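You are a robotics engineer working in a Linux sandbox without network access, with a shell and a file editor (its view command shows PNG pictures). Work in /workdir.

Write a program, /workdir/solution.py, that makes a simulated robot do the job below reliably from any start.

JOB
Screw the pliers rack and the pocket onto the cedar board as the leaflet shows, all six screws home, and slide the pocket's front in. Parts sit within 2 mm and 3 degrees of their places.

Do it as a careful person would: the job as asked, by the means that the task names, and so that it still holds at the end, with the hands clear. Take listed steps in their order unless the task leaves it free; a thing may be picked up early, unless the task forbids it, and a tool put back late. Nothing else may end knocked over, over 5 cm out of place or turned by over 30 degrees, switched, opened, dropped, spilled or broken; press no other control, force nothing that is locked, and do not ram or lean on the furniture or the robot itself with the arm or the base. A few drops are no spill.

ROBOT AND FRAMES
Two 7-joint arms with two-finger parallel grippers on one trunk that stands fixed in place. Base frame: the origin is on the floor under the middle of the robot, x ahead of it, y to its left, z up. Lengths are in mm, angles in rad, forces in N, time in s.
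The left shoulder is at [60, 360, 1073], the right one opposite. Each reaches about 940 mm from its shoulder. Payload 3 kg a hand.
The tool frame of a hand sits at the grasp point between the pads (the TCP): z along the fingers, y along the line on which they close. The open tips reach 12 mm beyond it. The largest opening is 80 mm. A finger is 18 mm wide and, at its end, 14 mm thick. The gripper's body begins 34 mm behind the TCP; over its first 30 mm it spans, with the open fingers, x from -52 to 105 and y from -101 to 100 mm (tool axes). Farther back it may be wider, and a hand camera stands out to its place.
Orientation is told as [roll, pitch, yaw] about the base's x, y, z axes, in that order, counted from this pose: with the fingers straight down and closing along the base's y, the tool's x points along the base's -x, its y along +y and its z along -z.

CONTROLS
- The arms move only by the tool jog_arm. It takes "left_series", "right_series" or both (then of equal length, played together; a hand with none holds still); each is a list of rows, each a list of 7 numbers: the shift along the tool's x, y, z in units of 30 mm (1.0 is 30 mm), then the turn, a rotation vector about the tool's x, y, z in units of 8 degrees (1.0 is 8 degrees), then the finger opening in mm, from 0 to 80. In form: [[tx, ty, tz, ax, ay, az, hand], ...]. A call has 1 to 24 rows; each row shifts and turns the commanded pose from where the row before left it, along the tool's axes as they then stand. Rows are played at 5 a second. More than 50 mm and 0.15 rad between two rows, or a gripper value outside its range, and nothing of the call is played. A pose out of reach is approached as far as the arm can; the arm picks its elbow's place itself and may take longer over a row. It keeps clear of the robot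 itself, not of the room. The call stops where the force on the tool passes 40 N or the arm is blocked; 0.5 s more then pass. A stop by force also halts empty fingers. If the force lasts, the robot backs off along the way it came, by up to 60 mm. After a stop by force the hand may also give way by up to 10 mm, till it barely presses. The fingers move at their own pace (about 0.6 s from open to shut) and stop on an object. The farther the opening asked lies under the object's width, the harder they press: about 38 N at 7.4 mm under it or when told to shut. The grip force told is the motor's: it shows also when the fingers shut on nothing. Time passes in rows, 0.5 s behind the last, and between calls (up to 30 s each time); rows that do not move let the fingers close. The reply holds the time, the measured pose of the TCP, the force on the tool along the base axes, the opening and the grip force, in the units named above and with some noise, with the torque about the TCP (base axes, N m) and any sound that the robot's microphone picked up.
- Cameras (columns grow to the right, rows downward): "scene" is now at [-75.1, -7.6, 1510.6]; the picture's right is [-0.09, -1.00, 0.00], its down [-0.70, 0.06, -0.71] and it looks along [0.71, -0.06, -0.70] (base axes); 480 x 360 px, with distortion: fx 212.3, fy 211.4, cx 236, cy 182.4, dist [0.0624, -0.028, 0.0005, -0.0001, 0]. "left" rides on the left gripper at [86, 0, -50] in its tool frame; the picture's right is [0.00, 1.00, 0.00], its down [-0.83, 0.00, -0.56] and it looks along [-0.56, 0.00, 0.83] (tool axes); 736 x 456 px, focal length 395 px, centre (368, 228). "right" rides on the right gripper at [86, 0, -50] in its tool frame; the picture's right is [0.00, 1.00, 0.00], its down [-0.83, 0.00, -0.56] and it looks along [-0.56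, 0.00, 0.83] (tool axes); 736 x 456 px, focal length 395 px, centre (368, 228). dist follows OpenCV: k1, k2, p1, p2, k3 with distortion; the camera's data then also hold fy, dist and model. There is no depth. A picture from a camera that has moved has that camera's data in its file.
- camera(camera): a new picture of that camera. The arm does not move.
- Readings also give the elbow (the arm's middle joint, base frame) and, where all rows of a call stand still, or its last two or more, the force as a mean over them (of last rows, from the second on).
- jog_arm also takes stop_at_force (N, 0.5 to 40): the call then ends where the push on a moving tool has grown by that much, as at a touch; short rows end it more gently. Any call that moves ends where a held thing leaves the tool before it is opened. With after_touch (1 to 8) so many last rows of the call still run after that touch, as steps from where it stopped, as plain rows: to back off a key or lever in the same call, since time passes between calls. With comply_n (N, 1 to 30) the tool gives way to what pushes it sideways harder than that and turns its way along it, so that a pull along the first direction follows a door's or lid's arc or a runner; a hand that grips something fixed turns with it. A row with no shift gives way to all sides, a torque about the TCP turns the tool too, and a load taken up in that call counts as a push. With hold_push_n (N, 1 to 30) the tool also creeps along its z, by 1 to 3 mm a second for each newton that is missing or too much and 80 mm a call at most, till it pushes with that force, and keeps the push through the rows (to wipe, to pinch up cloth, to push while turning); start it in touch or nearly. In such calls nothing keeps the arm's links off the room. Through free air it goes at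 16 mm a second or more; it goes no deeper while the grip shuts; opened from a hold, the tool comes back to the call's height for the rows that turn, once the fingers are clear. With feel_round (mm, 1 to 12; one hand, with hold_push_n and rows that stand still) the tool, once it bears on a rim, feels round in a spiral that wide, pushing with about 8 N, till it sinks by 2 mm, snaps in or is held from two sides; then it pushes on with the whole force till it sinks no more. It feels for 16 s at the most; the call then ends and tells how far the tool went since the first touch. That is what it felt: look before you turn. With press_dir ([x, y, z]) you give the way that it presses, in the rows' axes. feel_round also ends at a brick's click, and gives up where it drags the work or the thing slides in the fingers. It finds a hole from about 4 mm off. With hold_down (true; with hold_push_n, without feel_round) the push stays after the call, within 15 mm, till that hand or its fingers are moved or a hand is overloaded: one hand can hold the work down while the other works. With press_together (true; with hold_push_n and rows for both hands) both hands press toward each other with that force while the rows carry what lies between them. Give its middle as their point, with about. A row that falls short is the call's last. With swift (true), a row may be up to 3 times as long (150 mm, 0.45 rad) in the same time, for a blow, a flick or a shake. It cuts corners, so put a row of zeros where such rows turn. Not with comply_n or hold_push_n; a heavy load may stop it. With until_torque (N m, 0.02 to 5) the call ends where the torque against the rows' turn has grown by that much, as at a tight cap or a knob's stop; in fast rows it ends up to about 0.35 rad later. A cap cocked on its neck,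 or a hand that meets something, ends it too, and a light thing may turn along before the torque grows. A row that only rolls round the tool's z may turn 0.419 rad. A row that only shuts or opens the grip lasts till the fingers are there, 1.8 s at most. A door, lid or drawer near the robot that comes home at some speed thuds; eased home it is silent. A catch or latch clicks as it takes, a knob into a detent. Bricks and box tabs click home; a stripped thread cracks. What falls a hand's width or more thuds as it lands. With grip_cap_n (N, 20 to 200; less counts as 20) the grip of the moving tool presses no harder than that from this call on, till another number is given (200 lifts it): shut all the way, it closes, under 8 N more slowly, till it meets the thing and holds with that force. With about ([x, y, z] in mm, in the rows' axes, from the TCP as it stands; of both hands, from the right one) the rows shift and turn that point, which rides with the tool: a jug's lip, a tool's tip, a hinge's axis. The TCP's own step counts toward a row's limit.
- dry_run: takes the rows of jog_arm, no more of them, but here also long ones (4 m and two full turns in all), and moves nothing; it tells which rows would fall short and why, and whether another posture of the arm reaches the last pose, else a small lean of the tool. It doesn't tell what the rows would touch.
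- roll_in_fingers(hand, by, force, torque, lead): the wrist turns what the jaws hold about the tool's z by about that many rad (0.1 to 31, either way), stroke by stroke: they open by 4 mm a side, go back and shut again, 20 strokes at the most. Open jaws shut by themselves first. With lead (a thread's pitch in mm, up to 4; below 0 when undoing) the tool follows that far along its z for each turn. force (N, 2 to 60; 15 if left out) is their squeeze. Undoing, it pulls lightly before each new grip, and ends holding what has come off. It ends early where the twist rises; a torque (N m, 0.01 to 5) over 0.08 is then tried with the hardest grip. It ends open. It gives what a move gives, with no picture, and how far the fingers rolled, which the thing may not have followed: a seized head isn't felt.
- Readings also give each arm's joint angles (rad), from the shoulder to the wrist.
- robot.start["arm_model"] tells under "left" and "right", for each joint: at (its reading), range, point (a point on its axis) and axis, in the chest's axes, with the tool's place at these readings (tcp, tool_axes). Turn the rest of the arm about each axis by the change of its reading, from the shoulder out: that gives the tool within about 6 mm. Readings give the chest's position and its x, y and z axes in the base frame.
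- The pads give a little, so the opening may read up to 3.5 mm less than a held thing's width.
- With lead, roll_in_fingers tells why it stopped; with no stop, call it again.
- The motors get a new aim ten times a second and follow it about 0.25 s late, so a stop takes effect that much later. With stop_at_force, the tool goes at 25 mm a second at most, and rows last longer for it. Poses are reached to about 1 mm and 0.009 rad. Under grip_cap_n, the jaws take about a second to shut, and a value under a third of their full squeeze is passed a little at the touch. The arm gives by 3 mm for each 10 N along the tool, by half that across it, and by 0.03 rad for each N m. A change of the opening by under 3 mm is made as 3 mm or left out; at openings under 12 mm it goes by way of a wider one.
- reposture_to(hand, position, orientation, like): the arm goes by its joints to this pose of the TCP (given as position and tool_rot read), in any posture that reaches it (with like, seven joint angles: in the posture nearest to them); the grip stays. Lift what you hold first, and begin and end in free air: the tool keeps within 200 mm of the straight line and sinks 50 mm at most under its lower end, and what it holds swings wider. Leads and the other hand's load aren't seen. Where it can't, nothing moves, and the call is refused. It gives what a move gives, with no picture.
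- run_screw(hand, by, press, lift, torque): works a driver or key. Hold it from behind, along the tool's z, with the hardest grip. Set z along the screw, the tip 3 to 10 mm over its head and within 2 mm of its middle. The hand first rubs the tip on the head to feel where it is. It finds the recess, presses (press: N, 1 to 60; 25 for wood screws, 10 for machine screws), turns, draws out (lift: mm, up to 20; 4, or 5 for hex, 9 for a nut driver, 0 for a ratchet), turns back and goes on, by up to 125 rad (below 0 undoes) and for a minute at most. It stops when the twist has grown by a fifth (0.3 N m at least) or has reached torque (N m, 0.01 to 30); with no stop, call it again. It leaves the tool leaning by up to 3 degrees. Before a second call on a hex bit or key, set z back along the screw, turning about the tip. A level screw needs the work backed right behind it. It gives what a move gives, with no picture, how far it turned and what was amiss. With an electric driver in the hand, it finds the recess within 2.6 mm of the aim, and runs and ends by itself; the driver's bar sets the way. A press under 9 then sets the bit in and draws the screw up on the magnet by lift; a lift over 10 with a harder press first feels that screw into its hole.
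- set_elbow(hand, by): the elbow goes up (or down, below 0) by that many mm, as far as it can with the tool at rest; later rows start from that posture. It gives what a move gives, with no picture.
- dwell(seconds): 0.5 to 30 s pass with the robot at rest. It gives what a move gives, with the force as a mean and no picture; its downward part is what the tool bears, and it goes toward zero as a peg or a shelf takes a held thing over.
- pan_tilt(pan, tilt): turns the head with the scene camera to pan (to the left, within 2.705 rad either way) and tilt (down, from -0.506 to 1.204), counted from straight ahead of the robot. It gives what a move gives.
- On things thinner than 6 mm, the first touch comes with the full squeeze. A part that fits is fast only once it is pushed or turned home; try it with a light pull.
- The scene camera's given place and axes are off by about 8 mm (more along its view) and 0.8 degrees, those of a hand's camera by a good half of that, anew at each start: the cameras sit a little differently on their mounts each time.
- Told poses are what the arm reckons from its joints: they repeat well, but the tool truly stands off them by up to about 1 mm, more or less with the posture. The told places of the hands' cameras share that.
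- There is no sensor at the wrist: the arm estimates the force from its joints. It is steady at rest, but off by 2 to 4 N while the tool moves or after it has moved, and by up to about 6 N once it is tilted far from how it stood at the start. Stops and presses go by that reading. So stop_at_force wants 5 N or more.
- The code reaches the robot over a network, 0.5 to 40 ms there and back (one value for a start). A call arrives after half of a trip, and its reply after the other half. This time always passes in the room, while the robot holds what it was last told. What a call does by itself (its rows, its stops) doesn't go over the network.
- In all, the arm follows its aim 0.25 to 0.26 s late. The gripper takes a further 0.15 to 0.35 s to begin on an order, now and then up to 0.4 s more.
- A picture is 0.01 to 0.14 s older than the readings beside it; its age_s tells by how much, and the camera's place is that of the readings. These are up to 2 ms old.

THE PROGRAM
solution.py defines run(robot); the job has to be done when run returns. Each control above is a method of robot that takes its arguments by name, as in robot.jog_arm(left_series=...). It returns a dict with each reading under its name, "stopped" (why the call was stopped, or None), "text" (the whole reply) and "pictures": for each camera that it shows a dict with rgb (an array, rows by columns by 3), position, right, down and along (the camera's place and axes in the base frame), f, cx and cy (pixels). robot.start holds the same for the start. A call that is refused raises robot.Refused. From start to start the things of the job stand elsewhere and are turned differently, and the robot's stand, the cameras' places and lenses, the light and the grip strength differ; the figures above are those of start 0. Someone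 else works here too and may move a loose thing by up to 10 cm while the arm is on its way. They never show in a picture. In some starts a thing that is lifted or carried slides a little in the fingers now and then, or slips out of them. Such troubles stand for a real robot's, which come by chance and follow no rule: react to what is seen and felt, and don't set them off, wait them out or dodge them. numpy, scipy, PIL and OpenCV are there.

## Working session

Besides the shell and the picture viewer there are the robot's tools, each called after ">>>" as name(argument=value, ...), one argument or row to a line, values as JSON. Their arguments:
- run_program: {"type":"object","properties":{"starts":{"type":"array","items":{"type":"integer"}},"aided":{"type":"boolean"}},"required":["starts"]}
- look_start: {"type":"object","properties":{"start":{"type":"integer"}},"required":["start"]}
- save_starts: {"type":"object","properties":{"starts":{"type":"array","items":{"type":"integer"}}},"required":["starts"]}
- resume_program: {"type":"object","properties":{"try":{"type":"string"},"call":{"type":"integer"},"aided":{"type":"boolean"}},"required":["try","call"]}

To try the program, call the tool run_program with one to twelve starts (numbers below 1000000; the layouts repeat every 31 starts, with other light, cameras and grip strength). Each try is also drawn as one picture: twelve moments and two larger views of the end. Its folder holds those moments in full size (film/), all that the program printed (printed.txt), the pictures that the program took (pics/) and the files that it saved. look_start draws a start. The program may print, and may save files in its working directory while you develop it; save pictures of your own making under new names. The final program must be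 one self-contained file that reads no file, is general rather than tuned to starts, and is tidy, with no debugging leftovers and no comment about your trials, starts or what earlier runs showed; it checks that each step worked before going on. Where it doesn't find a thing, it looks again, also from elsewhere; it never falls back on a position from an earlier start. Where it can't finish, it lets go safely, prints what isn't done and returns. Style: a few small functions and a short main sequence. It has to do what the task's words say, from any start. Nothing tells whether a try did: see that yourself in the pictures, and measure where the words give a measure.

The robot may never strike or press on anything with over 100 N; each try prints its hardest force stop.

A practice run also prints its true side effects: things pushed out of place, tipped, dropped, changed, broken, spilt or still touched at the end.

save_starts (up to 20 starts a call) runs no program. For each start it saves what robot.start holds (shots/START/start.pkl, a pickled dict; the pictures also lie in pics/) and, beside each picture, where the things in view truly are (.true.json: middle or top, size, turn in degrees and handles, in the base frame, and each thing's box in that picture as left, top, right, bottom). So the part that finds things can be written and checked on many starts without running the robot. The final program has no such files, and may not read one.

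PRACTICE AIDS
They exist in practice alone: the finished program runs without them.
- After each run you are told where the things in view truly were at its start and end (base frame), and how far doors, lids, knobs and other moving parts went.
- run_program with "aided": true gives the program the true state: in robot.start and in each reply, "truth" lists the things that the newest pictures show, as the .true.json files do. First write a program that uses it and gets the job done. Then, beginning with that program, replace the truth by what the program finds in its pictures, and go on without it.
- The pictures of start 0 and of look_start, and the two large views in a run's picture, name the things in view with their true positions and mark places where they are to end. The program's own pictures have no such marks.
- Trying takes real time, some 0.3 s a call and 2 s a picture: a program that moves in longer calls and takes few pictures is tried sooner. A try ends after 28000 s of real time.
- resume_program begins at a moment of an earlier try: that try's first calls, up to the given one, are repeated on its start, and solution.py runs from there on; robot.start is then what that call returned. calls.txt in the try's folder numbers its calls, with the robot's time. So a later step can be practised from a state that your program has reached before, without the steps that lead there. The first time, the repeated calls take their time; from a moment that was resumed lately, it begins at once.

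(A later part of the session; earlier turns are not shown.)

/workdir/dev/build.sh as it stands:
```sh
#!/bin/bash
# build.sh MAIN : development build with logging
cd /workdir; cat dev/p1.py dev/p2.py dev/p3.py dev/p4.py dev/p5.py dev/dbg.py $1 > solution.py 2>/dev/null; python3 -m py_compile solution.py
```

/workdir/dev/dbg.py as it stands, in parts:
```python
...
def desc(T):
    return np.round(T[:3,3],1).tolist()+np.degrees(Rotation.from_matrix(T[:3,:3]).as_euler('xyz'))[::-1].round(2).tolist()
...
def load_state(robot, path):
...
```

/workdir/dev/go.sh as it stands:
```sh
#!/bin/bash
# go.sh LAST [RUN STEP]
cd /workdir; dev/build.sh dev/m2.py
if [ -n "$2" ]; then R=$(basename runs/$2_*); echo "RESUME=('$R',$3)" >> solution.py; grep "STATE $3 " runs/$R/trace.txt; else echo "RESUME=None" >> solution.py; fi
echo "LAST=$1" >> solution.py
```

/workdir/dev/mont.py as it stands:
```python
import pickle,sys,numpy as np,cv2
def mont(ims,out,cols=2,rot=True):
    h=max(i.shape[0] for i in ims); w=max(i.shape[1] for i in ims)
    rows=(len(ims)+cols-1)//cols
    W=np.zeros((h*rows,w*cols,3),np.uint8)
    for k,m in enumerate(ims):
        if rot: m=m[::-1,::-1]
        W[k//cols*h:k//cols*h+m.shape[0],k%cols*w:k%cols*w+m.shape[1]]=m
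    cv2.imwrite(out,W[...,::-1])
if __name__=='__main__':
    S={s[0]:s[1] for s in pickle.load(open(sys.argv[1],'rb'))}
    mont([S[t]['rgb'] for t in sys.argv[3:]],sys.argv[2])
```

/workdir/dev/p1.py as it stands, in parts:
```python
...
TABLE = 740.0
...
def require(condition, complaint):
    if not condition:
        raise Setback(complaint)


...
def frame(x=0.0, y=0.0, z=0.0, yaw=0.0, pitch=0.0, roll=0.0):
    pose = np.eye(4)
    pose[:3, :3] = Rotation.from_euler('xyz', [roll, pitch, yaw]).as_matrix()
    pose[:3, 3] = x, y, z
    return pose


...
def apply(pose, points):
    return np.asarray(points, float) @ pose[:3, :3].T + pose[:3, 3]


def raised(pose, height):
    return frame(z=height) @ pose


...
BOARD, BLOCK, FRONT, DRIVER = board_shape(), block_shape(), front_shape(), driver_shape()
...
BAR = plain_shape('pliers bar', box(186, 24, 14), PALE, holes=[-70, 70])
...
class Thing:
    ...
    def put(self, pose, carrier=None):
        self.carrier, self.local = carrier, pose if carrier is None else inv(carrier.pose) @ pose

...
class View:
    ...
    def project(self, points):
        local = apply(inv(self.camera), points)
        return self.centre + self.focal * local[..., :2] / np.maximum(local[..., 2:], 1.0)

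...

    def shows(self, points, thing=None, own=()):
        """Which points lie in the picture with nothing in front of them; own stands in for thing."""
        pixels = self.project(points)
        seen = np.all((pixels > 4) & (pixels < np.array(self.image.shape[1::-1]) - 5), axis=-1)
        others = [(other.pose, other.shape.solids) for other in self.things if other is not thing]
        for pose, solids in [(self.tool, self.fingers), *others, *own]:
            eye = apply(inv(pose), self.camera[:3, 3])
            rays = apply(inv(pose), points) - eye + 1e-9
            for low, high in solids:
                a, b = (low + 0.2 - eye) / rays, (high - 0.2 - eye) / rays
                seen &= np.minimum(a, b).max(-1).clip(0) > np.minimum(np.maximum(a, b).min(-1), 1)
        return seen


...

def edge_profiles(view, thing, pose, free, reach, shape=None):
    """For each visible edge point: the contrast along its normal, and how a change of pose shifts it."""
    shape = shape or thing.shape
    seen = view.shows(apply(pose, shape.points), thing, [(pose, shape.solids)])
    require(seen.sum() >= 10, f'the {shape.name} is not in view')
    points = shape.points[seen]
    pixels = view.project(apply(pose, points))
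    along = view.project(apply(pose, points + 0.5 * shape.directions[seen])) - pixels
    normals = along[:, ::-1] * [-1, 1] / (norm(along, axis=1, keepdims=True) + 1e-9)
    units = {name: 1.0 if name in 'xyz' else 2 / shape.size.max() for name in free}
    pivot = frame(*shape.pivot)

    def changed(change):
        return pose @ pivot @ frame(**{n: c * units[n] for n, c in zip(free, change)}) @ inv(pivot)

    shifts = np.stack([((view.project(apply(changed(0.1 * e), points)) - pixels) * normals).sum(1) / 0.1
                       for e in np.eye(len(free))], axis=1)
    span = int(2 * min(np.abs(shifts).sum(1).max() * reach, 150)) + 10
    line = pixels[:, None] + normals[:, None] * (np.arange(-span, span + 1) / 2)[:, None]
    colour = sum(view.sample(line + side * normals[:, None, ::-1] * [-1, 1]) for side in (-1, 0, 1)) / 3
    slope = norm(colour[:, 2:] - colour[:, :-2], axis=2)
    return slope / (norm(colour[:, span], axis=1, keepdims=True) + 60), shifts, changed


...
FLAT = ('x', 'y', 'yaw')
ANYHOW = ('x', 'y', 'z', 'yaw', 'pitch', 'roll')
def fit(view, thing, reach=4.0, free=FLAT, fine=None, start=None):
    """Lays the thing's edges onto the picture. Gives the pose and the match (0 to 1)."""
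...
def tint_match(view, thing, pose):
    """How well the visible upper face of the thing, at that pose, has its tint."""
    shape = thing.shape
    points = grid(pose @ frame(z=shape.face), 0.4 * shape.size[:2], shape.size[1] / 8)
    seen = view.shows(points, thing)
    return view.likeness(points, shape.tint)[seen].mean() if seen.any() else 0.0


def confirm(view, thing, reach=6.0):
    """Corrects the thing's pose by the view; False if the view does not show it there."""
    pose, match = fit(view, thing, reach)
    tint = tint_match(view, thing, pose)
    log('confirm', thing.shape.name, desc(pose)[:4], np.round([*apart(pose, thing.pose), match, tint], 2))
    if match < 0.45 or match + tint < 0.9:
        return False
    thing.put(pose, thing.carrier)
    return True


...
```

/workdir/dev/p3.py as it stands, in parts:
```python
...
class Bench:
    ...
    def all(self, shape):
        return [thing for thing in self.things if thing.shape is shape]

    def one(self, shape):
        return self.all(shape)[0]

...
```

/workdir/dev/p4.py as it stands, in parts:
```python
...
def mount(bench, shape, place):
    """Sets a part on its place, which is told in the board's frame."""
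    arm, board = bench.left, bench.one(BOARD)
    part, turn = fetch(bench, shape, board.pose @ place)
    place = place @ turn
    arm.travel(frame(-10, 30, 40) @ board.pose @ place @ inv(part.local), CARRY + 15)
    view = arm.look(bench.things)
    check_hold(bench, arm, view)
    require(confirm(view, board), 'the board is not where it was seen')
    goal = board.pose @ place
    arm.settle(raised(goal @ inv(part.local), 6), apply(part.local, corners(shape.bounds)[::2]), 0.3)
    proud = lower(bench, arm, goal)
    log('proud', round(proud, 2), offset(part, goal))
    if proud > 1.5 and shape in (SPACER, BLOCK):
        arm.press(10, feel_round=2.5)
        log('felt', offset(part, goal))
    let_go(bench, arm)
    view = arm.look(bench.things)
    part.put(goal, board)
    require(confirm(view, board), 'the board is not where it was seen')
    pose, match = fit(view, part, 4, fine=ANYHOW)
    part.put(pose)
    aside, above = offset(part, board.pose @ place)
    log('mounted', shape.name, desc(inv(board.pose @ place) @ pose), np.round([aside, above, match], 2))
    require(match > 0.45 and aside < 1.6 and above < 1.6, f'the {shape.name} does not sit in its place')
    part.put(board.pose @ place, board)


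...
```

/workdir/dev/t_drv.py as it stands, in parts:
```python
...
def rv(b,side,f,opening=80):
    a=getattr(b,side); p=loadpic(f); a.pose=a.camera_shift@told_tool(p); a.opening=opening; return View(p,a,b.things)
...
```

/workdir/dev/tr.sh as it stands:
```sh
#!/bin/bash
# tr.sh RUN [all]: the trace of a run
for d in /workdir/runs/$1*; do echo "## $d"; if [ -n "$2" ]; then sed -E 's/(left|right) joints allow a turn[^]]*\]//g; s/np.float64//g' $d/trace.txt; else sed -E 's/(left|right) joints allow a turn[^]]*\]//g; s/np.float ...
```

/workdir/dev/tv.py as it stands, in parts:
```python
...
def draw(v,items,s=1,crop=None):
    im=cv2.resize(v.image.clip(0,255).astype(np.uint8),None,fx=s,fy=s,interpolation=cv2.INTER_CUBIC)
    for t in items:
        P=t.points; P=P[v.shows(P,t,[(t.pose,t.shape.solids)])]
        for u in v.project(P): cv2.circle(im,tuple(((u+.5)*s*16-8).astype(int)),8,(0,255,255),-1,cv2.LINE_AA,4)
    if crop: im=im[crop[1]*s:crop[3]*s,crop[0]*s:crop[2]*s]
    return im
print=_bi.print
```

```bash
cd /workdir; cat dev/p5.py dev/dbg.py dev/m2.py
```

```text
# ---------------------------------------------------------------- the driver and the screws

SCREW_TIP, BIT_DEPTH = 28.0, 4.0
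IN_HOLDER = frame(-42, 0, 6, QUARTER)


def with_tip(bench, point, yaw=None):
    """The right hand's pose that has the driver upright with its tip at that point."""
    arm = bench.right
    return frame(*point, arm.bearing(point) if yaw is None else yaw) @ inv(bench.held(arm).local)


def tip_height(bench):
    return bench.held(bench.right).pose[2, 3]


def carry_tip(bench, point, yaw=None):
    bench.right.travel(with_tip(bench, point, yaw), TIP_CARRY + DRIVER_GRIP)


def lift_tip(bench, height=TIP_CARRY):
    bench.right.move(raised(bench.right.pose, height - tip_height(bench)), pace=12)


def driver_seen(view, driver):
    """The pose that the view suggests for the held driver, which can slide and pivot between the pads."""
    pose, match = fit(view, driver, 7, ('z', 'pitch'), ('y', 'z', 'pitch', 'roll'), driver.pose @ inv(driver.bias))
    require(match > 0.5 and view.arm.opening > 38, 'the driver is not seen in the fingers')
    return pose


def check_driver(bench, view):
    driver = bench.held(bench.right)
    pose = driver_seen(view, driver) @ driver.bias
    log('driver', desc(inv(driver.pose) @ pose), 'tip in tool', (inv(view.tool) @ pose)[:3, 3].round(2).tolist())
    driver.put(pose, bench.right)


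def look_past_driver(bench, target, side, height=TIP_CARRY):
    """A view that has target beside the held driver, to its right (side 1) or left (-1)."""
    arm = bench.use(bench.right)
    pose = with_tip(bench, (*target[:2], height))
    camera = pose @ arm.mount
    ray = camera[:3, :3] @ (-0.42 * side, -0.33, 1)
    seen = camera[:3, 3] + ray * (target[2] - camera[2, 3]) / ray[2]
    arm.travel(frame(*(target - seen)) @ pose, TIP_CARRY + DRIVER_GRIP)
    view = arm.look(bench.things)
    check_driver(bench, view)
    return view


def aim_tip(bench, point, yaw=None):
    """Brings the tip to a point just over its work."""
    pose, tip = with_tip(bench, point, yaw), bench.held(bench.right).local[:3, 3]
    bench.right.travel(raised(pose, 6), TIP_CARRY + DRIVER_GRIP)
    bench.right.settle(pose, [tip], 0.4)


def porch(holder):
    """A point for the tip in front of the driver's hole, from where the way in is free."""
    return apply(holder.pose @ IN_HOLDER, (-120, 0, TIP_CARRY - TABLE - 6))


def take_driver(bench):
    arm, holder = bench.use(bench.right), bench.one(HOLDER)
    arm.grip = 80.0
    ahead = holder.pose @ frame(yaw=0 if holder.pose[1, 0] < 0 else np.pi)
    arm.travel(arm.sight(apply(ahead, (0, 0, 70)), 390, yaw_of(ahead) + QUARTER), TABLE + 280)
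    view = arm.look(bench.things)
    holder.put(ahead)
    require(confirm(view, holder, 12), 'the tool block is not where it was seen')
    driver = Thing(DRIVER, holder.pose @ IN_HOLDER)
    face = grid(driver.pose @ frame(-21, 0, 150, pitch=QUARTER), 12, 4)
    log('driver tint', view.tints(face).mean((0, 1)))
    for tilt in np.arange(DRIVER_TILT, 0.66, 0.03):
        grip = hand_at((0, 0, DRIVER_GRIP), 0, tilt)
        if arm.slack(raised(driver.pose @ grip, 80)) > 2:
            break
    arm.travel(raised(driver.pose @ grip, 55), TABLE + 270)
    pose, match = fit(arm.look(bench.things), driver, 6)
    log('driver in holder', tilt, desc(inv(driver.pose) @ pose), match)
    require(match > 0.5, 'the driver is not seen in the tool block')
    arm.settle(raised(pose @ grip, 8), [(0, 0, 0)], 0.6)
    arm.move(pose @ grip, pace=3)
    arm.set_grip(0)
    require(abs(arm.opening - 42) < 3, 'the fingers have not closed on the driver')
    view = arm.look(bench.things)
    driver.put(pose, arm)
    driver.bias = np.eye(4)
    driver.bias = inv(driver_seen(view, driver)) @ pose
    log('bias', desc(driver.bias))
    bench.things.append(driver)
    lift_tip(bench, TABLE + 84)
    arm.move(with_tip(bench, porch(holder), yaw_of(pose)))


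def return_driver(bench):
    arm, holder, driver = bench.use(bench.right), bench.one(HOLDER), bench.held(bench.right)
    view = look_past_driver(bench, apply(holder.pose, (-42, 0, 70)), 1, TIP_CARRY + 20)
    require(confirm(view, holder, 8), 'the tool block is not where it was seen')
    home = holder.pose @ IN_HOLDER
    carry_tip(bench, porch(holder), yaw_of(home))
    over = with_tip(bench, home[:3, 3] + 68 * UP, yaw_of(home))
    arm.move(raised(over, 10))
    arm.settle(over, [driver.local[:3, 3]], 0.4)
    arm.move(raised(over, -14), pace=2, stop_at_force=10)
    arm.move(raised(over, -65), pace=5, stop_at_force=15)
    arm.press(6)
    log('returned', tip_height(bench) - home[2, 3])
    require(tip_height(bench) < home[2, 3] + 5, 'the driver has not gone into its hole')
    arm.set_grip(80)
    bench.things.remove(driver)
    arm.move(raised(arm.pose, 60), pace=15)
    arm.travel(arm.rest, TABLE + 270)


def heads_in(view, stand):
    """The screw heads that the view shows in the stand."""
    heads = []
    for x, y in itertools.product((-30, 0, 30), (-15, 15)):
        head = Thing(HEAD, stand.pose @ frame(x, y, 37))
        pose, match = fit(view, head, 2.5, ('x', 'y'))
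        log('  head', x, y, desc(inv(head.pose) @ pose)[:2], round(match, 2), view.tints(grid(pose, 2.5, 1)).mean((0, 1)).round(2))
        if match > 0.5 and tint_match(view, head, pose) > 0.2:
            heads.append(pose[:3, 3])
    return heads


def take_screw(bench):
    """Draws a screw from the stand on the driver's magnetic bit."""
    arm, stand = bench.right, bench.one(STAND)
    view = look_past_driver(bench, stand.middle, 1)
    require(confirm(view, stand, 10), 'the screw stand is not where it was seen')
    heads = heads_in(view, stand)
    require(heads, 'no screw is left in the stand')
    head = min(heads, key=lambda point: point[0] - point[1])
    aim_tip(bench, head + 3 * UP)
    for _ in range(3):
        arm.press(12)
        log('   picking', tip_height(bench) - head[2])
    lift_tip(bench)
    view = look_past_driver(bench, stand.middle, 1)
    require(confirm(view, stand, 10), 'the screw stand is not where it was seen')
    require(len(heads_in(view, stand)) < len(heads), 'the screw has not come with the bit')
    bench.loaded = True


def drive_screw(bench, place, hole):
    """Screws down the part at that place on the board through its hole at that x."""
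    arm, board = bench.use(bench.right), bench.one(BOARD)
    part = min((thing for thing in bench.things if thing.carrier is board), key=lambda t: apart(t.local, place)[0])
    if not bench.held(arm):
        take_driver(bench)
    if not bench.loaded:
        take_screw(bench)
    top = place @ frame(hole, 0, part.shape.size[2])
    view = look_past_driver(bench, (board.pose @ top)[:3, 3], -1)
    require(confirm(view, board), 'the board is not where it was seen')
    require(confirm(view, part, 3), f'the {part.shape.name} is not on its place')
    mouth = (board.pose @ top)[:3, 3]
    aim_tip(bench, mouth + (SCREW_TIP + 3) * UP)
    if arm.probe(raised(arm.pose, -14), pace=1.5, stop_at_force=7):
        log('   entry stopped', np.round(bench.held(arm).pose[:3, 3] - mouth, 1))
        arm.press(10, feel_round=3)
        log('   felt', np.round(bench.held(arm).pose[:3, 3] - mouth, 1))
    require(tip_height(bench) < mouth[2] + SCREW_TIP - 6, 'the screw has not found its hole')
    for _ in range(12):
        before = tip_height(bench)
        arm.press(25, 5)
        log('   driving', np.round(bench.held(arm).pose[:3, 3] - mouth, 1))
        if before - tip_height(bench) < 0.3:
            break
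    depth = mouth[2] - tip_height(bench)
    lift_tip(bench)
    bench.loaded = False
    view = look_past_driver(bench, mouth, -1)
    confirm(view, board)
    confirm(view, part, 3)
    head = Thing(HEAD, board.pose @ top)
    pose, match = fit(view, head, 2, ('x', 'y'))
    log('screwed', depth, desc(inv(head.pose) @ pose)[:2], match, view.tints(grid(pose, 2.5, 1)).mean((0, 1)).round(2))
    require(depth > BIT_DEPTH - 2.5, 'the screw is not home')


# ---------------------------------------------------------------- the pocket's front

FRONT_REST, FRONT_HOME = frame(106, -10, 36, QUARTER), frame(106, 5, 26, QUARTER)


def slide_front(bench):
    """The right hand takes the front off the blocks and slides it into their grooves from behind."""
    arm, board, front = bench.use(bench.right), bench.one(BOARD), bench.one(FRONT)
    pick(bench, arm, front, *grips(FRONT, 0)[0])
    arm.move(raised(board.pose @ FRONT_HOME @ frame(62) @ inv(front.local), 30))
    view = arm.look(bench.things)
    check_hold(bench, arm, view)
    require(confirm(view, board), 'the board is not where it was seen')
    edge = apply(front.local, corners(FRONT.solids[0])[::2])
    arm.settle(board.pose @ FRONT_HOME @ frame(60) @ inv(front.local), edge, 0.3)
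    for gap in (50, 25, 0):
        arm.move(board.pose @ FRONT_HOME @ frame(gap) @ inv(front.local), pace=3, stop_at_force=12)
        view = arm.look(bench.things)
        confirm(view, board, 10)
        log('front', gap, desc(inv(board.pose @ FRONT_HOME) @ front.pose), arm.force)
    let_go(bench, arm, board)
    view = arm.look(bench.things)
    confirm(view, board)
    log('front in', desc(inv(board.pose @ FRONT_HOME) @ fit(view, front, 4, fine=ANYHOW)[0]))


# ---------------------------------------------------------------- the job

def leaflet():
    """The leaflet's steps in their order: what is done, the function and its arguments."""
    steps = []
    for name, shape, place, holes in [
            ('left spacer', SPACER, frame(-145, 0, 16, QUARTER), [20]),
            ('right spacer', SPACER, frame(-5, 0, 16, QUARTER), [20]),
            ('bar', BAR, frame(-75, -20, 36), [-70, 70]),
            ('left block', BLOCK, frame(66, 0, 16, QUARTER), [0]),
            ('right block', BLOCK, frame(146, 0, 16, -QUARTER), [0])]:
        steps.append((f'placing the {name}', mount, (shape, place)))
        steps += [(f'a screw of the {name}', drive_screw, (place, hole)) for hole in holes]
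    return steps + [('putting the driver back', return_driver, ()),
                    ('fetching the front', mount, (FRONT, FRONT_REST)),
                    ('sliding the front in', slide_front, ())]


import pickle as _pickle, time as _time, builtins as _bi
_trace = []
def log(*a):
    with open('trace.txt', 'a') as f: _bi.print(*a, file=f)
def print(*a):
    log('PRINT', *a); _bi.print(*a, flush=True)
def desc(T):
    return np.round(T[:3,3],1).tolist()+np.degrees(Rotation.from_matrix(T[:3,:3]).as_euler('xyz'))[::-1].round(2).tolist()
def robot_keys(r): return [k for k in r if k.startswith(('left_','right_','chest','head','time'))]
class Spy:
    def __init__(s, robot, n=0):
        s._r, s.n, s.start = robot, n, robot.start
    def __getattr__(s, name):
        f = getattr(s._r, name)
        def g(**kw):
            r = f(**kw); s.n += 1
            sides = [k[:-7] for k in kw if k.endswith('_series')] or [kw[k] for k in ('hand',) if k in kw]
            o = {k: (len(v) if k.endswith('_series') else np.round(v,2).tolist() if isinstance(v,list) else v) for k, v in kw.items()}
            line = f'  #{s.n} {name} {o} t={r.get("time")}'
            for d in sides:
                line += f' | {r[d+"_position"]} {r[d+"_tool_rot"]} F{r[d+"_wrist_force"]} T{r[d+"_torque"]} o{r[d+"_opening"]} g{r[d+"_finger_force"]}'
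            extra = [l for l in r['text'].split('\n') if l.split(':')[0] not in robot_keys(r) and name != 'camera']
            log(line.replace('_series',''), *extra)
            return r
        return g
def save_state(bench, tag):
    robot = bench.robot; n = robot.n
    def th(t): return (t.shape.name, t.local, None if t.carrier is None else (t.carrier.side if isinstance(t.carrier, Arm) else bench.things.index(t.carrier)), {k:v for k,v in vars(t).items() if k not in ('shape','local','carrier')})
    _pickle.dump(dict(n=n, things=[th(t) for t in bench.things], table=bench.table.edges, arms=[{k: v for k, v in vars(a).items() if k != 'robot'} for a in bench.arms],
        extra={k:v for k,v in vars(bench).items() if k not in ('robot','things','table','arms','left','right')}), open(f'state_{tag}.pkl', 'wb'))
    log(f'STATE {tag} after call {n}')
def load_state(robot, path):
    d = _pickle.load(open(path, 'rb')); bench = Bench.__new__(Bench)
    bench.robot = Spy(robot, d['n']) if robot else None; bench.arms = []
    for a in d['arms']:
        arm = Arm.__new__(Arm); vars(arm).update(a); arm.robot = bench.robot; bench.arms.append(arm)
    bench.left, bench.right = bench.arms
    bench.table = Table.__new__(Table); bench.table.edges = d['table']; vars(bench).update(d['extra'])
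    shapes = {s.name: s for s in globals().values() if isinstance(s, Shape)}
    bench.things = [Thing(shapes[n], l) for n, l, c, e in d['things']]
    for t, (n, l, c, e) in zip(bench.things, d['things']):
        t.carrier = None if c is None else getattr(bench, c) if isinstance(c, str) else bench.things[c]; vars(t).update(e)
    return bench
def _tints(self, points):
    logs = np.log((self.sample(self.project(points)) + 6) / self.arm.table_colour)
    return np.dstack([-np.diff(logs), logs[..., 0]])
View.tints = _tints


def prepare(bench):
    survey(bench)
    for arm in bench.arms[::-1]:
        calibrate(bench, arm)


def run(robot):
    import traceback
    steps = [('prepare', prepare, ()), ('bring', bring_board, ())] + leaflet()
    first = RESUME[1] if RESUME else 0
    bench = load_state(robot, f'/workdir/runs/{RESUME[0]}/state_{first}.pkl') if RESUME else Bench(Spy(robot))
    try:
        for i in range(first, min(LAST + 1, len(steps))):
            name, step, args = steps[i]
            if i: save_state(bench, i)
            log('=== STEP', i, name)
            step(bench, *args)
        save_state(bench, i + 1)
    except Exception as e:
        print('FAILED', i, name, traceback.format_exc()[-600:])
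```

```bash
cd /workdir; ls; ls runs | tail -5; ls runs/019_start26 runs/019_start26/pics; dev/tr.sh 019 | tail -40; cat dev/tv.py dev/t_drv.py dev/last.py dev/fake.py dev/t_plan.py
```

```text
__pycache__
dev
pics
runs
shots
solution.py
start0
survey.py
015_start25
016_start26
017_start26
018_start26
019_start26
runs/019_start26:
calls.txt
film
film.png
pics
printed.txt
solution.py
state_5.pkl
state_6.pkl
trace.txt

runs/019_start26/pics:
160_left.json
160_left.png
164_right.json
164_right.png
178_right.json
178_right.png
180_right.json
180_right.png
197_right.json
197_right.png
200_left.json
200_left.png
209_left.json
209_left.png
221_left.json
221_left.png
   picking -2.724972329944876
   picking -2.7279270274831333
driver [0.2, -0.1, -0.3, 0.0, -0.07, -0.03] tip in tool [57.51, 0.13, 189.0]
confirm screw stand [664.2, -254.2, 740.0, -127.69] [0.72 0.   0.99 0.79]
  head -30 -15 [0.8, -1.5] 0.25 [0.36 0.15 0.71]
  head -30 15 [-0.1, -1.7] 0.94 [ 0.27 -0.07  0.33]
  head 0 -15 [-1.7, -2.2] 0.25 [0.37 0.16 0.7 ]
  head 0 15 [0.3, -0.7] 0.94 [ 0.25 -0.14  0.26]
  head 30 -15 [-0.0, -0.4] 0.94 [ 0.25 -0.1   0.24]
  head 30 15 [-0.1, -1.5] 0.94 [ 0.25 -0.1   0.26]
driver [-0.0, -0.2, 0.1, -0.0, 0.01, -0.05] tip in tool [57.5, -0.08, 188.86]
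confirm board [666.9, 13.1, 740.0, -101.29] [1.99 0.   0.97 0.68]
confirm spacer [668.1, 18.0, 756.0, -11.23] [0.21 0.   0.98 0.51]
   driving [0.9 0.6 4.8]
   driving [ 1.1  0.6 -0.2]
   driving [ 1.1  0.6 -3.1]
   driving [ 1.4  0.4 -3.1]
driver [0.1, 0.1, -0.3, 0.0, -0.02, 0.02] tip in tool [57.53, -0.03, 189.17]
confirm board [666.9, 12.3, 740.0, -101.35] [0.78 0.   0.99 0.69]
confirm spacer [667.9, 17.1, 756.0, -11.8] [0.24 0.01 1.   0.5 ]
screwed 3.1123103796046507 [-0.3, -0.4] 1.0 [ 0.18 -0.24  0.66]
STATE 6 after call 163
=== STEP 6 placing the bar
confirm pliers bar [660.4, 460.2, 740.0, -0.17] [0.47 0.   0.98 0.68]
hold pliers bar [-0.8, 0.1, 1.2, 0.02, 0.51, -0.38] 0.74
confirm board [666.2, 14.5, 740.0, -101.62] [2.23 0.   0.9  0.79]
proud 1.02 ((0.9023538746195464), (1.4523645240869882))
confirm board [667.5, 15.7, 740.0, -101.46] [1.76 0.   0.56 0.72]
mounted pliers bar [1.8, 0.1, -0.3, -0.06, 0.35, -0.02] [1.9  0.83 0.97]
PRINT FAILED 6 placing the bar Traceback (most recent call last):
  File "solution.py", line 1196, in run
    step(bench, *args)
    ~~~~^^^^^^^^^^^^^^
  File "solution.py", line 817, in mount
    require(match > 0.45 and aside < 1.6 and above < 1.6, f'the {shape.name} does not sit in its place')
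    ~~~~~~~^^^^^^^^^^^^^^^^^^^^^^^^^^^^^^^^^^^^^^^^^^^^^^^^^^^^^^^^^^^^^^^^^^^^^^^^^^^^^^^^^^^^^^^^^^^^^
  File "solution.py", line 28, in require
    raise Setback(complaint)
<run_path>.Setback: the pliers bar does not sit in its place

import sys; sys.path.insert(0,'/workdir/dev')
import json,time,pickle,glob
for _p in ['p1','p2','p3','p4','p5','dbg']: exec(compile(open(f'/workdir/dev/{_p}.py').read(),f'/workdir/dev/{_p}.py','exec'))
from mont import mont
def loadpic(f):
    p={k:(np.array(v) if isinstance(v,list) else v) for k,v in json.load(open(f[:-4]+'.json')).items()}
    p['rgb']=cv2.imread(f)[...,::-1].copy(); return p
class FA: pass
def mk(p,x=[0]*6,opening=80,things=(),tc=None):
    x=np.array(x,float); a=FA(); a.mount=nominal_mount()@frame(*x[:3],*x[3:6]/200); a.pose=told_tool(p); a.opening=opening
    a.table_colour=table_colour(p) if tc is None else tc
    return View(p,a,things)
def draw(v,items,s=1,crop=None):
    im=cv2.resize(v.image.clip(0,255).astype(np.uint8),None,fx=s,fy=s,interpolation=cv2.INTER_CUBIC)
    for t in items:
        P=t.points; P=P[v.shows(P,t,[(t.pose,t.shape.solids)])]
        for u in v.project(P): cv2.circle(im,tuple(((u+.5)*s*16-8).astype(int)),8,(0,255,255),-1,cv2.LINE_AA,4)
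    if crop: im=im[crop[1]*s:crop[3]*s,crop[0]*s:crop[2]*s]
    return im
print=_bi.print
from tv import *
def log(*a): pass
def rv(b,side,f,opening=80):
    a=getattr(b,side); p=loadpic(f); a.pose=a.camera_shift@told_tool(p); a.opening=opening; return View(p,a,b.things)
if __name__=='__main__':
  b=load_state(None,'/workdir/runs/017_start26/state_3.pkl')
  V=[rv(b,'right',f'/workdir/runs/017_start26/pics/{n}_right.png',o) for n,o in [('098',80),('100',80),('107',42),('110',42)]]
  H=b.one(HOLDER); confirm(V[0],H,10); print(desc(H.pose)); D=H.pose@IN_HOLDER
  grasp=frame(*eval(sys.argv[1]))@DOWN
  Ds=[D,D,V[2].tool@inv(grasp)@D,V[3].tool@inv(grasp)@D]
  print('tip in tool',(inv(grasp)@D)[:3,3])
  ims=[]
  for v,d in zip(V,Ds):
    eye=apply(inv(d),v.camera[:3,3]); print('eye',eye.round(1))
    # profile along the plane x=-21 and y=0
    for y in (0,10):
        z=np.arange(-150,260,.1); P=apply(d,np.c_[-21+0*z,y+0*z,z]); c=v.sample(v.project(P)[None])[0]; g=norm(np.gradient(c,axis=0),axis=1)/norm(np.gradient(v.project(P),axis=0),axis=1)
        g=cv2.GaussianBlur(g[None],(0,0),4)[0]
        pk=[i for i in range(1,len(z)-1) if g[i]>g[i-1] and g[i]>=g[i+1] and g[i]>12 and 0<v.project(P[i])[1]<455]
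        print('  y',y,[(round(z[i],1),int(g[i])) for i in pk])
    for z0 in (130,160,190):
        y=np.arange(-30,30,.05); P=apply(d,np.c_[-16.5+0*y,y,z0+0*y]); c=v.sample(v.project(P)[None])[0]; g=cv2.GaussianBlur(norm(np.gradient(c,axis=0),axis=1)[None],(0,0),4)[0]
        print('  z',z0,y[:400][g[:400].argmax()].round(2),y[-400:][g[-400:].argmax()].round(2))
    u=v.project(apply(d,[-21,0,80])).astype(int); im=draw(v,[Thing(DRIVER,d)],4); x0=u[0]*4-300; ims.append(im[max(0,min(u[1]*4-450,1824-800)):][:800,x0:x0+600])
  mont(ims[:3],'/workdir/pics/m.png',cols=3)
import sys,glob,cv2,numpy as np
sys.path.insert(0,'/workdir/dev')
from mont import mont
run=glob.glob(f'/workdir/runs/{sys.argv[1]}_*')[0]
fs=sorted(f for f in glob.glob(run+'/pics/*.png') if '/000_' not in f)
sel=[fs[int(i)] for i in sys.argv[2:]] if len(sys.argv)>2 else fs
print(len(fs),[f.split('/')[-1] for f in sel])
mont([cv2.imread(f)[...,::-1] for f in sel],'/workdir/pics/m.png',cols=2 if len(sel)>1 else 1)
from tv import *; from layouts import layout
DRV={13:None}
def fake_bench(s):
    L=layout(s); b=Bench.__new__(Bench); b.things=[]; b.arms=[]
    for side in ('left','right'):
        a=Arm.__new__(Arm); a.side=side; a.sign=1 if side=='left' else -1; a.shoulder=np.array([60,360*a.sign,1073.]); a.mount=nominal_mount(); b.arms.append(a)
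    b.left,b.right=b.arms
    for n,sh,dy in [('cedar board',BOARD,0),('screw stand',STAND,0),('pliers bar',BAR,0),('pocket front',FRONT,90),('walnut spacer',SPACER,180),('grooved cherry block',BLOCK,180)]:
        for x,y,a in L[n]: b.things.append(Thing(sh,frame(x,y,TABLE,np.radians(a+dy))))
    extra={19:(878,-356,-90),13:(850,-390,-90),17:(886,-325,-72),27:(869,-369,-104),29:(850,-390,-90)}
    if 'electric cross screwdriver' in L: x,y,a=L['electric cross screwdriver'][0]; off=42
    elif 'cross screwdriver' in L: x,y,a=L['cross screwdriver'][0]; off=-42
    else: x,y,a=extra.get(s,(850,-390,-90)); off=42
    b.things.append(Thing(HOLDER,frame(x,y,TABLE,np.radians(a))@frame(off)))
    d=pickle.load(open(f'/workdir/shots/{s}/start.pkl','rb'))
    b.table=Table([mk(d['pictures'][k]) for k in ('left','right')])
    return b
if __name__=='__main__':
  for s in range(31):
    b=fake_bench(s); o=[]
    for t in b.things:
        if t.shape not in (SPACER,BLOCK,BAR,FRONT): continue
        w=t.shape.size[1]; x0=28 if t.shape is FRONT else 0
        def room(sh):
            P=apply(t.pose,[[x0+sh+dx,sg*w/2,0] for dx in(-9,0,9) for sg in(-1,1)])
            return min(u.distance(P).min() for u in b.things if u is not t)
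        need=None
        for tilt in np.arange(0,.75,.05):
            ps=[t.pose@hand_at((x0+sh,0,18),yaw,tilt) for yaw in(0,np.pi) for sh in ((0,) if t.shape is FRONT else (-20,20) if tilt else (0,))]
            if t.shape is FRONT: ps+=[t.pose@hand_at((28,sh,19.5),yaw,tilt) for yaw in(QUARTER,-QUARTER) for sh in ((-20,20) if tilt else (0,))]
            if max(b.left.slack(p) for p in ps)>0: need=tilt; break
        r=room(0)
        if r<30 or need!=0: o.append(f'{t.shape.name[-5:]} room {r:.0f}/{max(room(-18),room(18)):.0f} tilt {need if need is None else round(need,2)}')
    print(s,o)
from fake import *
def log(*a): pass
for s in range(31):
    b=fake_bench(s); t0=time.time()
    try: lane=plan_lane(b)
    except Setback as e: print(s,e); continue
    o=[]
    for p in sorted(b.loose(),key=lambda p:p.middle[0]):
        if in_the_way(p,lane,26):
            c=choose_grip(b,p)
            try: sp=free_spot(b,p,c[0],lane); p.put(sp); o.append((p.shape.name[-6:],desc(sp)[:2],round(desc(sp)[3])))
            except Exception as e: o.append((p.shape.name,'FAIL',str(e)))
    print(s,desc(lane[-1].pose)[:4],round(board_slack(b,lane[-1].pose)),o,round(time.time()-t0,1))
```

View /workdir/start0/pics/000_scene.png

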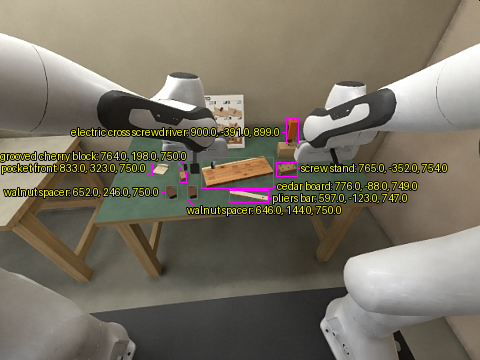

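```bash
cd /workdir; python3 dev/last.py 019 -3 -2 -1 -4; dev/tr.sh 019 all | tail -32 | cut -c1-220
```

```text
8 ['200_left.png', '209_left.png', '221_left.png', '197_right.png']
  #170 jog_arm {'left': 5, 'stop_at_force': 15} t=254.6 | [660.7, 459.5, 754.9] [0.0, 0.0, 0.0] F[-0.7, -1.6, -0.8] T[0.37, 0.1, 0.29] o48.2 g0.1 
  #171 jog_arm {'left': 4} t=256.3 | [660.8, 459.6, 755.0] [0.0, 0.0, 0.0] F[-0.3, -0.8, -0.4] T[0.24, 0.1, 0.19] o23.1 g40.5 
  #172 jog_arm {'left': 6} t=258.0 | [660.3, 460.2, 794.9] [0.0, 0.007, 0.0] F[-1.2, -0.4, -1.6] T[0.14, -0.29, -0.17] o23.1 g40.4 
  #173 jog_arm {'left': 18} t=262.1 | [651.0, 120.6, 831.1] [0.007, -0.003, -1.772] F[1.3, -0.4, -0.2] T[0.24, -0.01, 0.11] o23.1 g39.8 
  #174 camera {'camera': 'left'} t=None
hold pliers bar [-0.8, 0.1, 1.2, 0.02, 0.51, -0.38] 0.74
confirm board [666.2, 14.5, 740.0, -101.62] [2.23 0.   0.9  0.79]
  #175 jog_arm {'left': 6} t=264.0 | [660.7, 90.2, 795.8] [0.007, -0.003, -1.772] F[0.4, -0.2, -0.2] T[0.07, 0.02, 0.06] o23.1 g40.3 
  #176 jog_arm {'left': 3} t=265.1 | [662.1, 91.5, 795.8] [0.002, -0.014, -1.77] F[0.2, -0.8, -0.2] T[0.24, -0.11, 0.26] o23.1 g39.9 
  #177 jog_arm {'left': 3} t=266.2 | [661.3, 91.2, 796.3] [0.011, -0.01, -1.78] F[0.2, -0.7, -0.6] T[0.08, -0.09, 0.24] o23.1 g40.5 
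  #178 jog_arm {'left': 3} t=267.3 | [661.3, 91.7, 795.3] [0.003, -0.007, -1.773] F[-0.2, -0.6, -0.5] T[0.08, -0.1, 0.01] o23.1 g39.9 
  #179 jog_arm {'left': 3} t=268.4 | [661.8, 91.4, 796.2] [0.003, -0.007, -1.773] F[0.5, 0.2, -0.5] T[0.16, 0.06, 0.01] o23.1 g39.8 
  #180 jog_arm {'left': 3} t=269.6 | [661.4, 91.1, 795.8] [0.003, -0.007, -1.773] F[0.4, 0.3, 0.8] T[0.02, 0.13, 0.16] o23.1 g40.3 
  #181 jog_arm {'left': 4} t=270.9 | [661.6, 90.6, 791.1] [0.014, -0.005, -1.772] F[-1.3, -0.6, 3.6] T[0.24, -0.19, 0.12] o23.1 g40.1 
  #182 jog_arm {'left': 3, 'hold_push_n': 7, 'press_dir': [0.0, -0.01, 1.0]} t=272.0 | [661.8, 90.9, 790.8] [0.012, -0.005, -1.771] F[-2.9, 0.7, 7.3] T[0.28, -0.17, 0.08] o23.1 g40.3 
proud 1.02 ((0.9023538746195464), (1.4523645240869882))
  #183 jog_arm {'left': 3} t=274.0 | [661.7, 91.0, 790.7] [0.012, -0.005, -1.771] F[-1.0, 0.4, 0.9] T[0.06, -0.23, 0.01] o33.1 g0.0 
  #184 jog_arm {'left': 5} t=275.5 | [660.4, 90.8, 838.1] [0.012, -0.005, -1.771] F[-0.3, -0.3, 0.9] T[0.08, 0.01, -0.02] o33.1 g0.1 
  #185 camera {'camera': 'left'} t=None
confirm board [667.5, 15.7, 740.0, -101.46] [1.76 0.   0.56 0.72]
mounted pliers bar [1.8, 0.1, -0.3, -0.06, 0.35, -0.02] [1.9  0.83 0.97]
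PRINT FAILED 6 placing the bar Traceback (most recent call last):
  File "solution.py", line 1196, in run
    step(bench, *args)
    ~~~~^^^^^^^^^^^^^^
  File "solution.py", line 817, in mount
    require(match > 0.45 and aside < 1.6 and above < 1.6, f'the {shape.name} does not sit in its place')
    ~~~~~~~^^^^^^^^^^^^^^^^^^^^^^^^^^^^^^^^^^^^^^^^^^^^^^^^^^^^^^^^^^^^^^^^^^^^^^^^^^^^^^^^^^^^^^^^^^^^^
  File "solution.py", line 28, in require
    raise Setback(complaint)
<run_path>.Setback: the pliers bar does not sit in its place
```

View /workdir/pics/m.png

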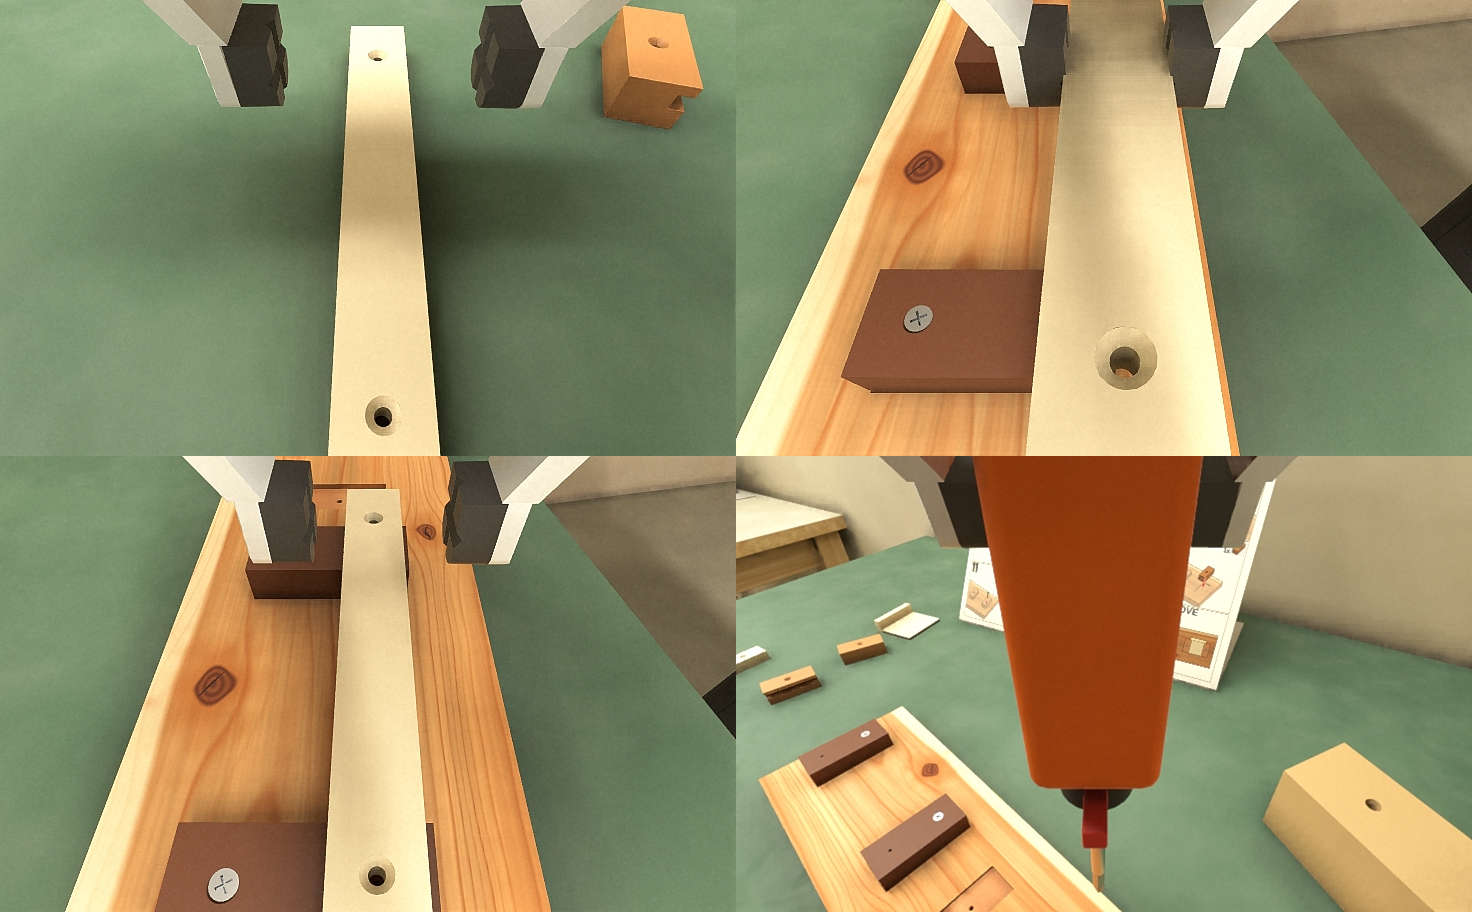

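```bash
cd /workdir; python3 - <<'E'
import re
p='dev/p1.py'; s=open(p).read()
old=s[s.index("    def shows(self, points"):s.index("            eye = apply(inv(pose)")]
new='''    def pieces(self, thing):
        """The thing and what is mounted on it: their poses in its frame and their shapes."""
        return [(np.eye(4), thing.shape)] + [(part.local, part.shape) for part in self.things if part.carrier is thing]

    def shows(self, points, thing=None, place=None):
        """Which points lie in the picture with nothing in front of them, with that thing taken to be at place."""
        pixels = self.project(points)
        seen = np.all((pixels > 4) & (pixels < np.array(self.image.shape[1::-1]) - 5), axis=-1)
        others = [(other.pose, other.shape.solids) for other in self.things
                  if thing is None or thing not in (other, other.carrier)]
        own = [(place @ local, shape.solids) for local, shape in self.pieces(thing)] if thing else []
        for pose, solids in [(self.tool, self.fingers), *others, *own]:
'''
s=s.replace(old,new)
old=s[s.index("def edge_profiles"):s.index("    normals = along[:, ::-1]")]
new='''def edge_profiles(view, thing, pose, free, reach, mark=None):
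    """For each visible edge point: the contrast along its normal, and how a change of pose shifts it."""
    shape, pieces = thing.shape, [(np.eye(4), mark)] if mark else view.pieces(thing)
    points = np.vstack([apply(local, piece.points) for local, piece in pieces])
    directions = np.vstack([piece.directions @ local[:3, :3].T for local, piece in pieces])
    seen = view.shows(apply(pose, points), thing, pose)
    require(seen.sum() >= 10, f'the {shape.name} is not in view')
    points = points[seen]
    pixels = view.project(apply(pose, points))
    along = view.project(apply(pose, points + 0.5 * directions[seen])) - pixels
'''
s=s.replace(old,new)
s=s.replace("    seen = view.shows(points, thing)\n","    seen = view.shows(points, thing, pose)\n")
open(p,'w').write(s)
p='dev/tv.py'; s=open(p).read()
s=s.replace("v.shows(P,t,[(t.pose,t.shape.solids)])","v.shows(P,t,t.pose)")
open(p,'w').write(s)
E
cat > dev/t_bar.py <<'E'
from t_drv import *
b=load_state(None,'/workdir/runs/019_start26/state_6.pkl')
B=b.one(BOARD); bar=b.one(BAR)
print([ (t.shape.name,desc(t.local)) for t in b.things if t.carrier is B])
v=rv(b,'left','/workdir/runs/019_start26/pics/221_left.png',33)
bar.put(B.pose@frame(-75,-20,36)@frame(0,0,0))
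p,m=fit(v,bar,4); bar.put(p); print('bar',desc(p),m)
for fine in (None,ANYHOW):
    p,m=fit(v,B,6,fine=fine); print(desc(p),m, desc(inv(p@frame(-75,-20,36))@bar.pose))
B.put(p)
mont([draw(v,[t for t in b.things],2)],'/workdir/pics/m.png',cols=1)
E
cd dev; python3 t_bar.py
```

```text
[('spacer', [-144.7, 0.2, 16.0, 89.81, 0.0, 0.0]), ('spacer', [-4.9, 0.0, 16.0, 89.55, 0.0, 0.0])]
bar [662.5, 91.4, 776.0, -101.51, 0.0, 0.0] 0.8441558441558441
[667.5, 14.6, 740.0, -101.19, 0.0, 0.0] 0.632768361581921 [0.7, 0.2, 0.0, -0.32, 0.0, 0.0]
[667.3, 14.5, 739.3, -101.35, 0.06, -0.1] 0.9709302325581395 [0.6, 0.1, 0.6, -0.16, -0.06, 0.1]
```

View /workdir/pics/m.png

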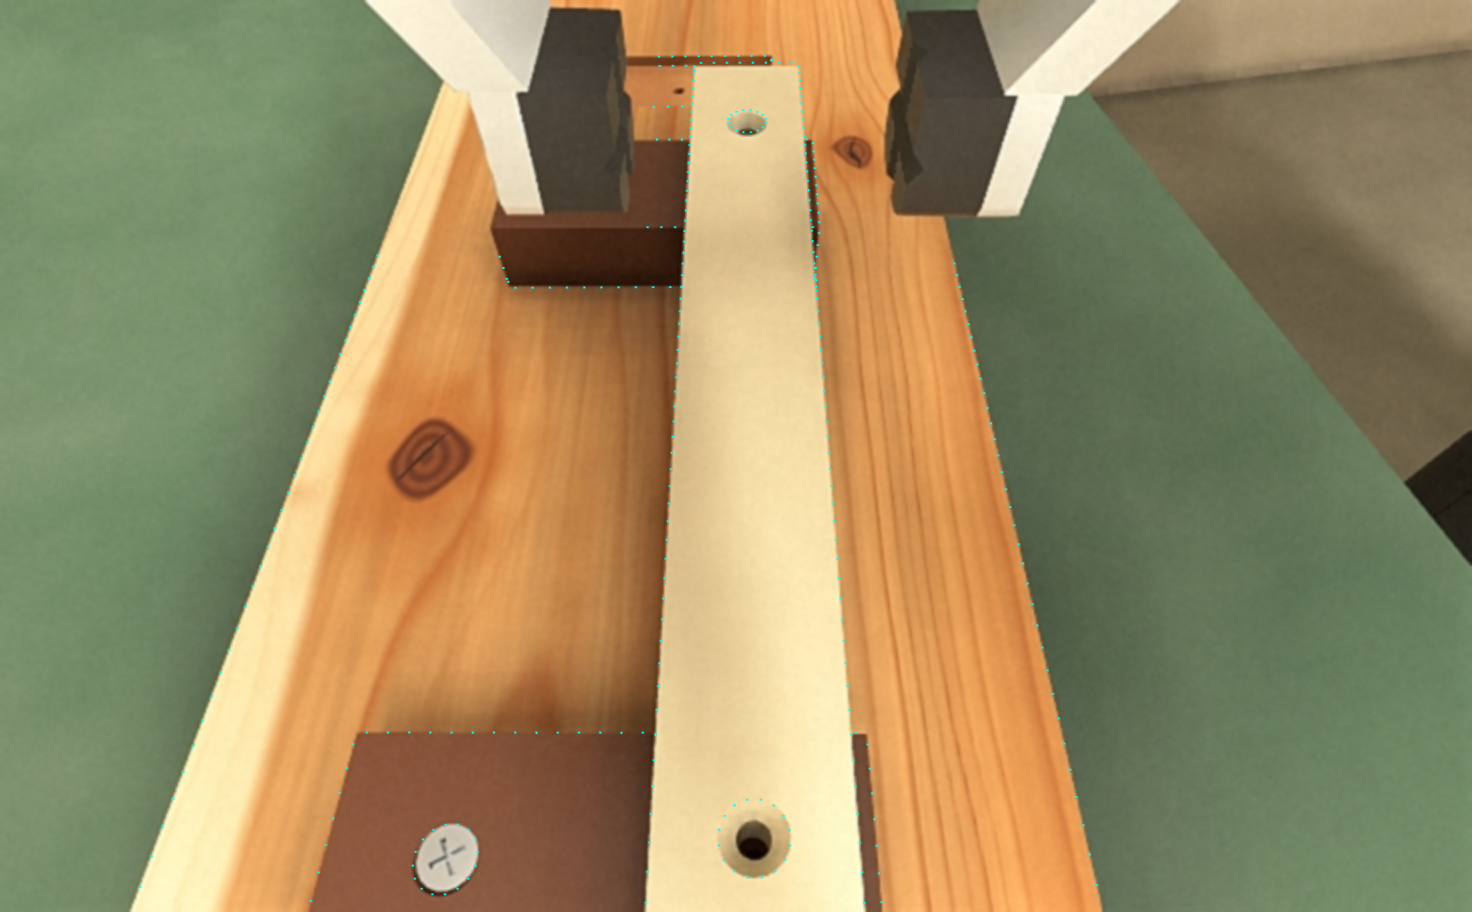

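```bash
cd /workdir; python3 - <<'E'
p='dev/p1.py'; s=open(p).read()
s=s.replace("""    pose, match = fit(view, thing, reach)
    tint = tint_match""","""    if thing.shape is BOARD:
        pose, match = fit(view, thing, reach, fine=('z', *FLAT), start=raised(thing.pose, TABLE - thing.pose[2, 3]))
    else:
        pose, match = fit(view, thing, reach)
    tint = tint_match""")
open(p,'w').write(s)
p='dev/p4.py'; s=open(p).read()
s=s.replace("""    part.put(goal, board)
    require(confirm""","""    part.put(goal)
    require(confirm""")
open(p,'w').write(s)
E
dev/go.sh 15 019 6
```

```text
STATE 6 after call 163
```

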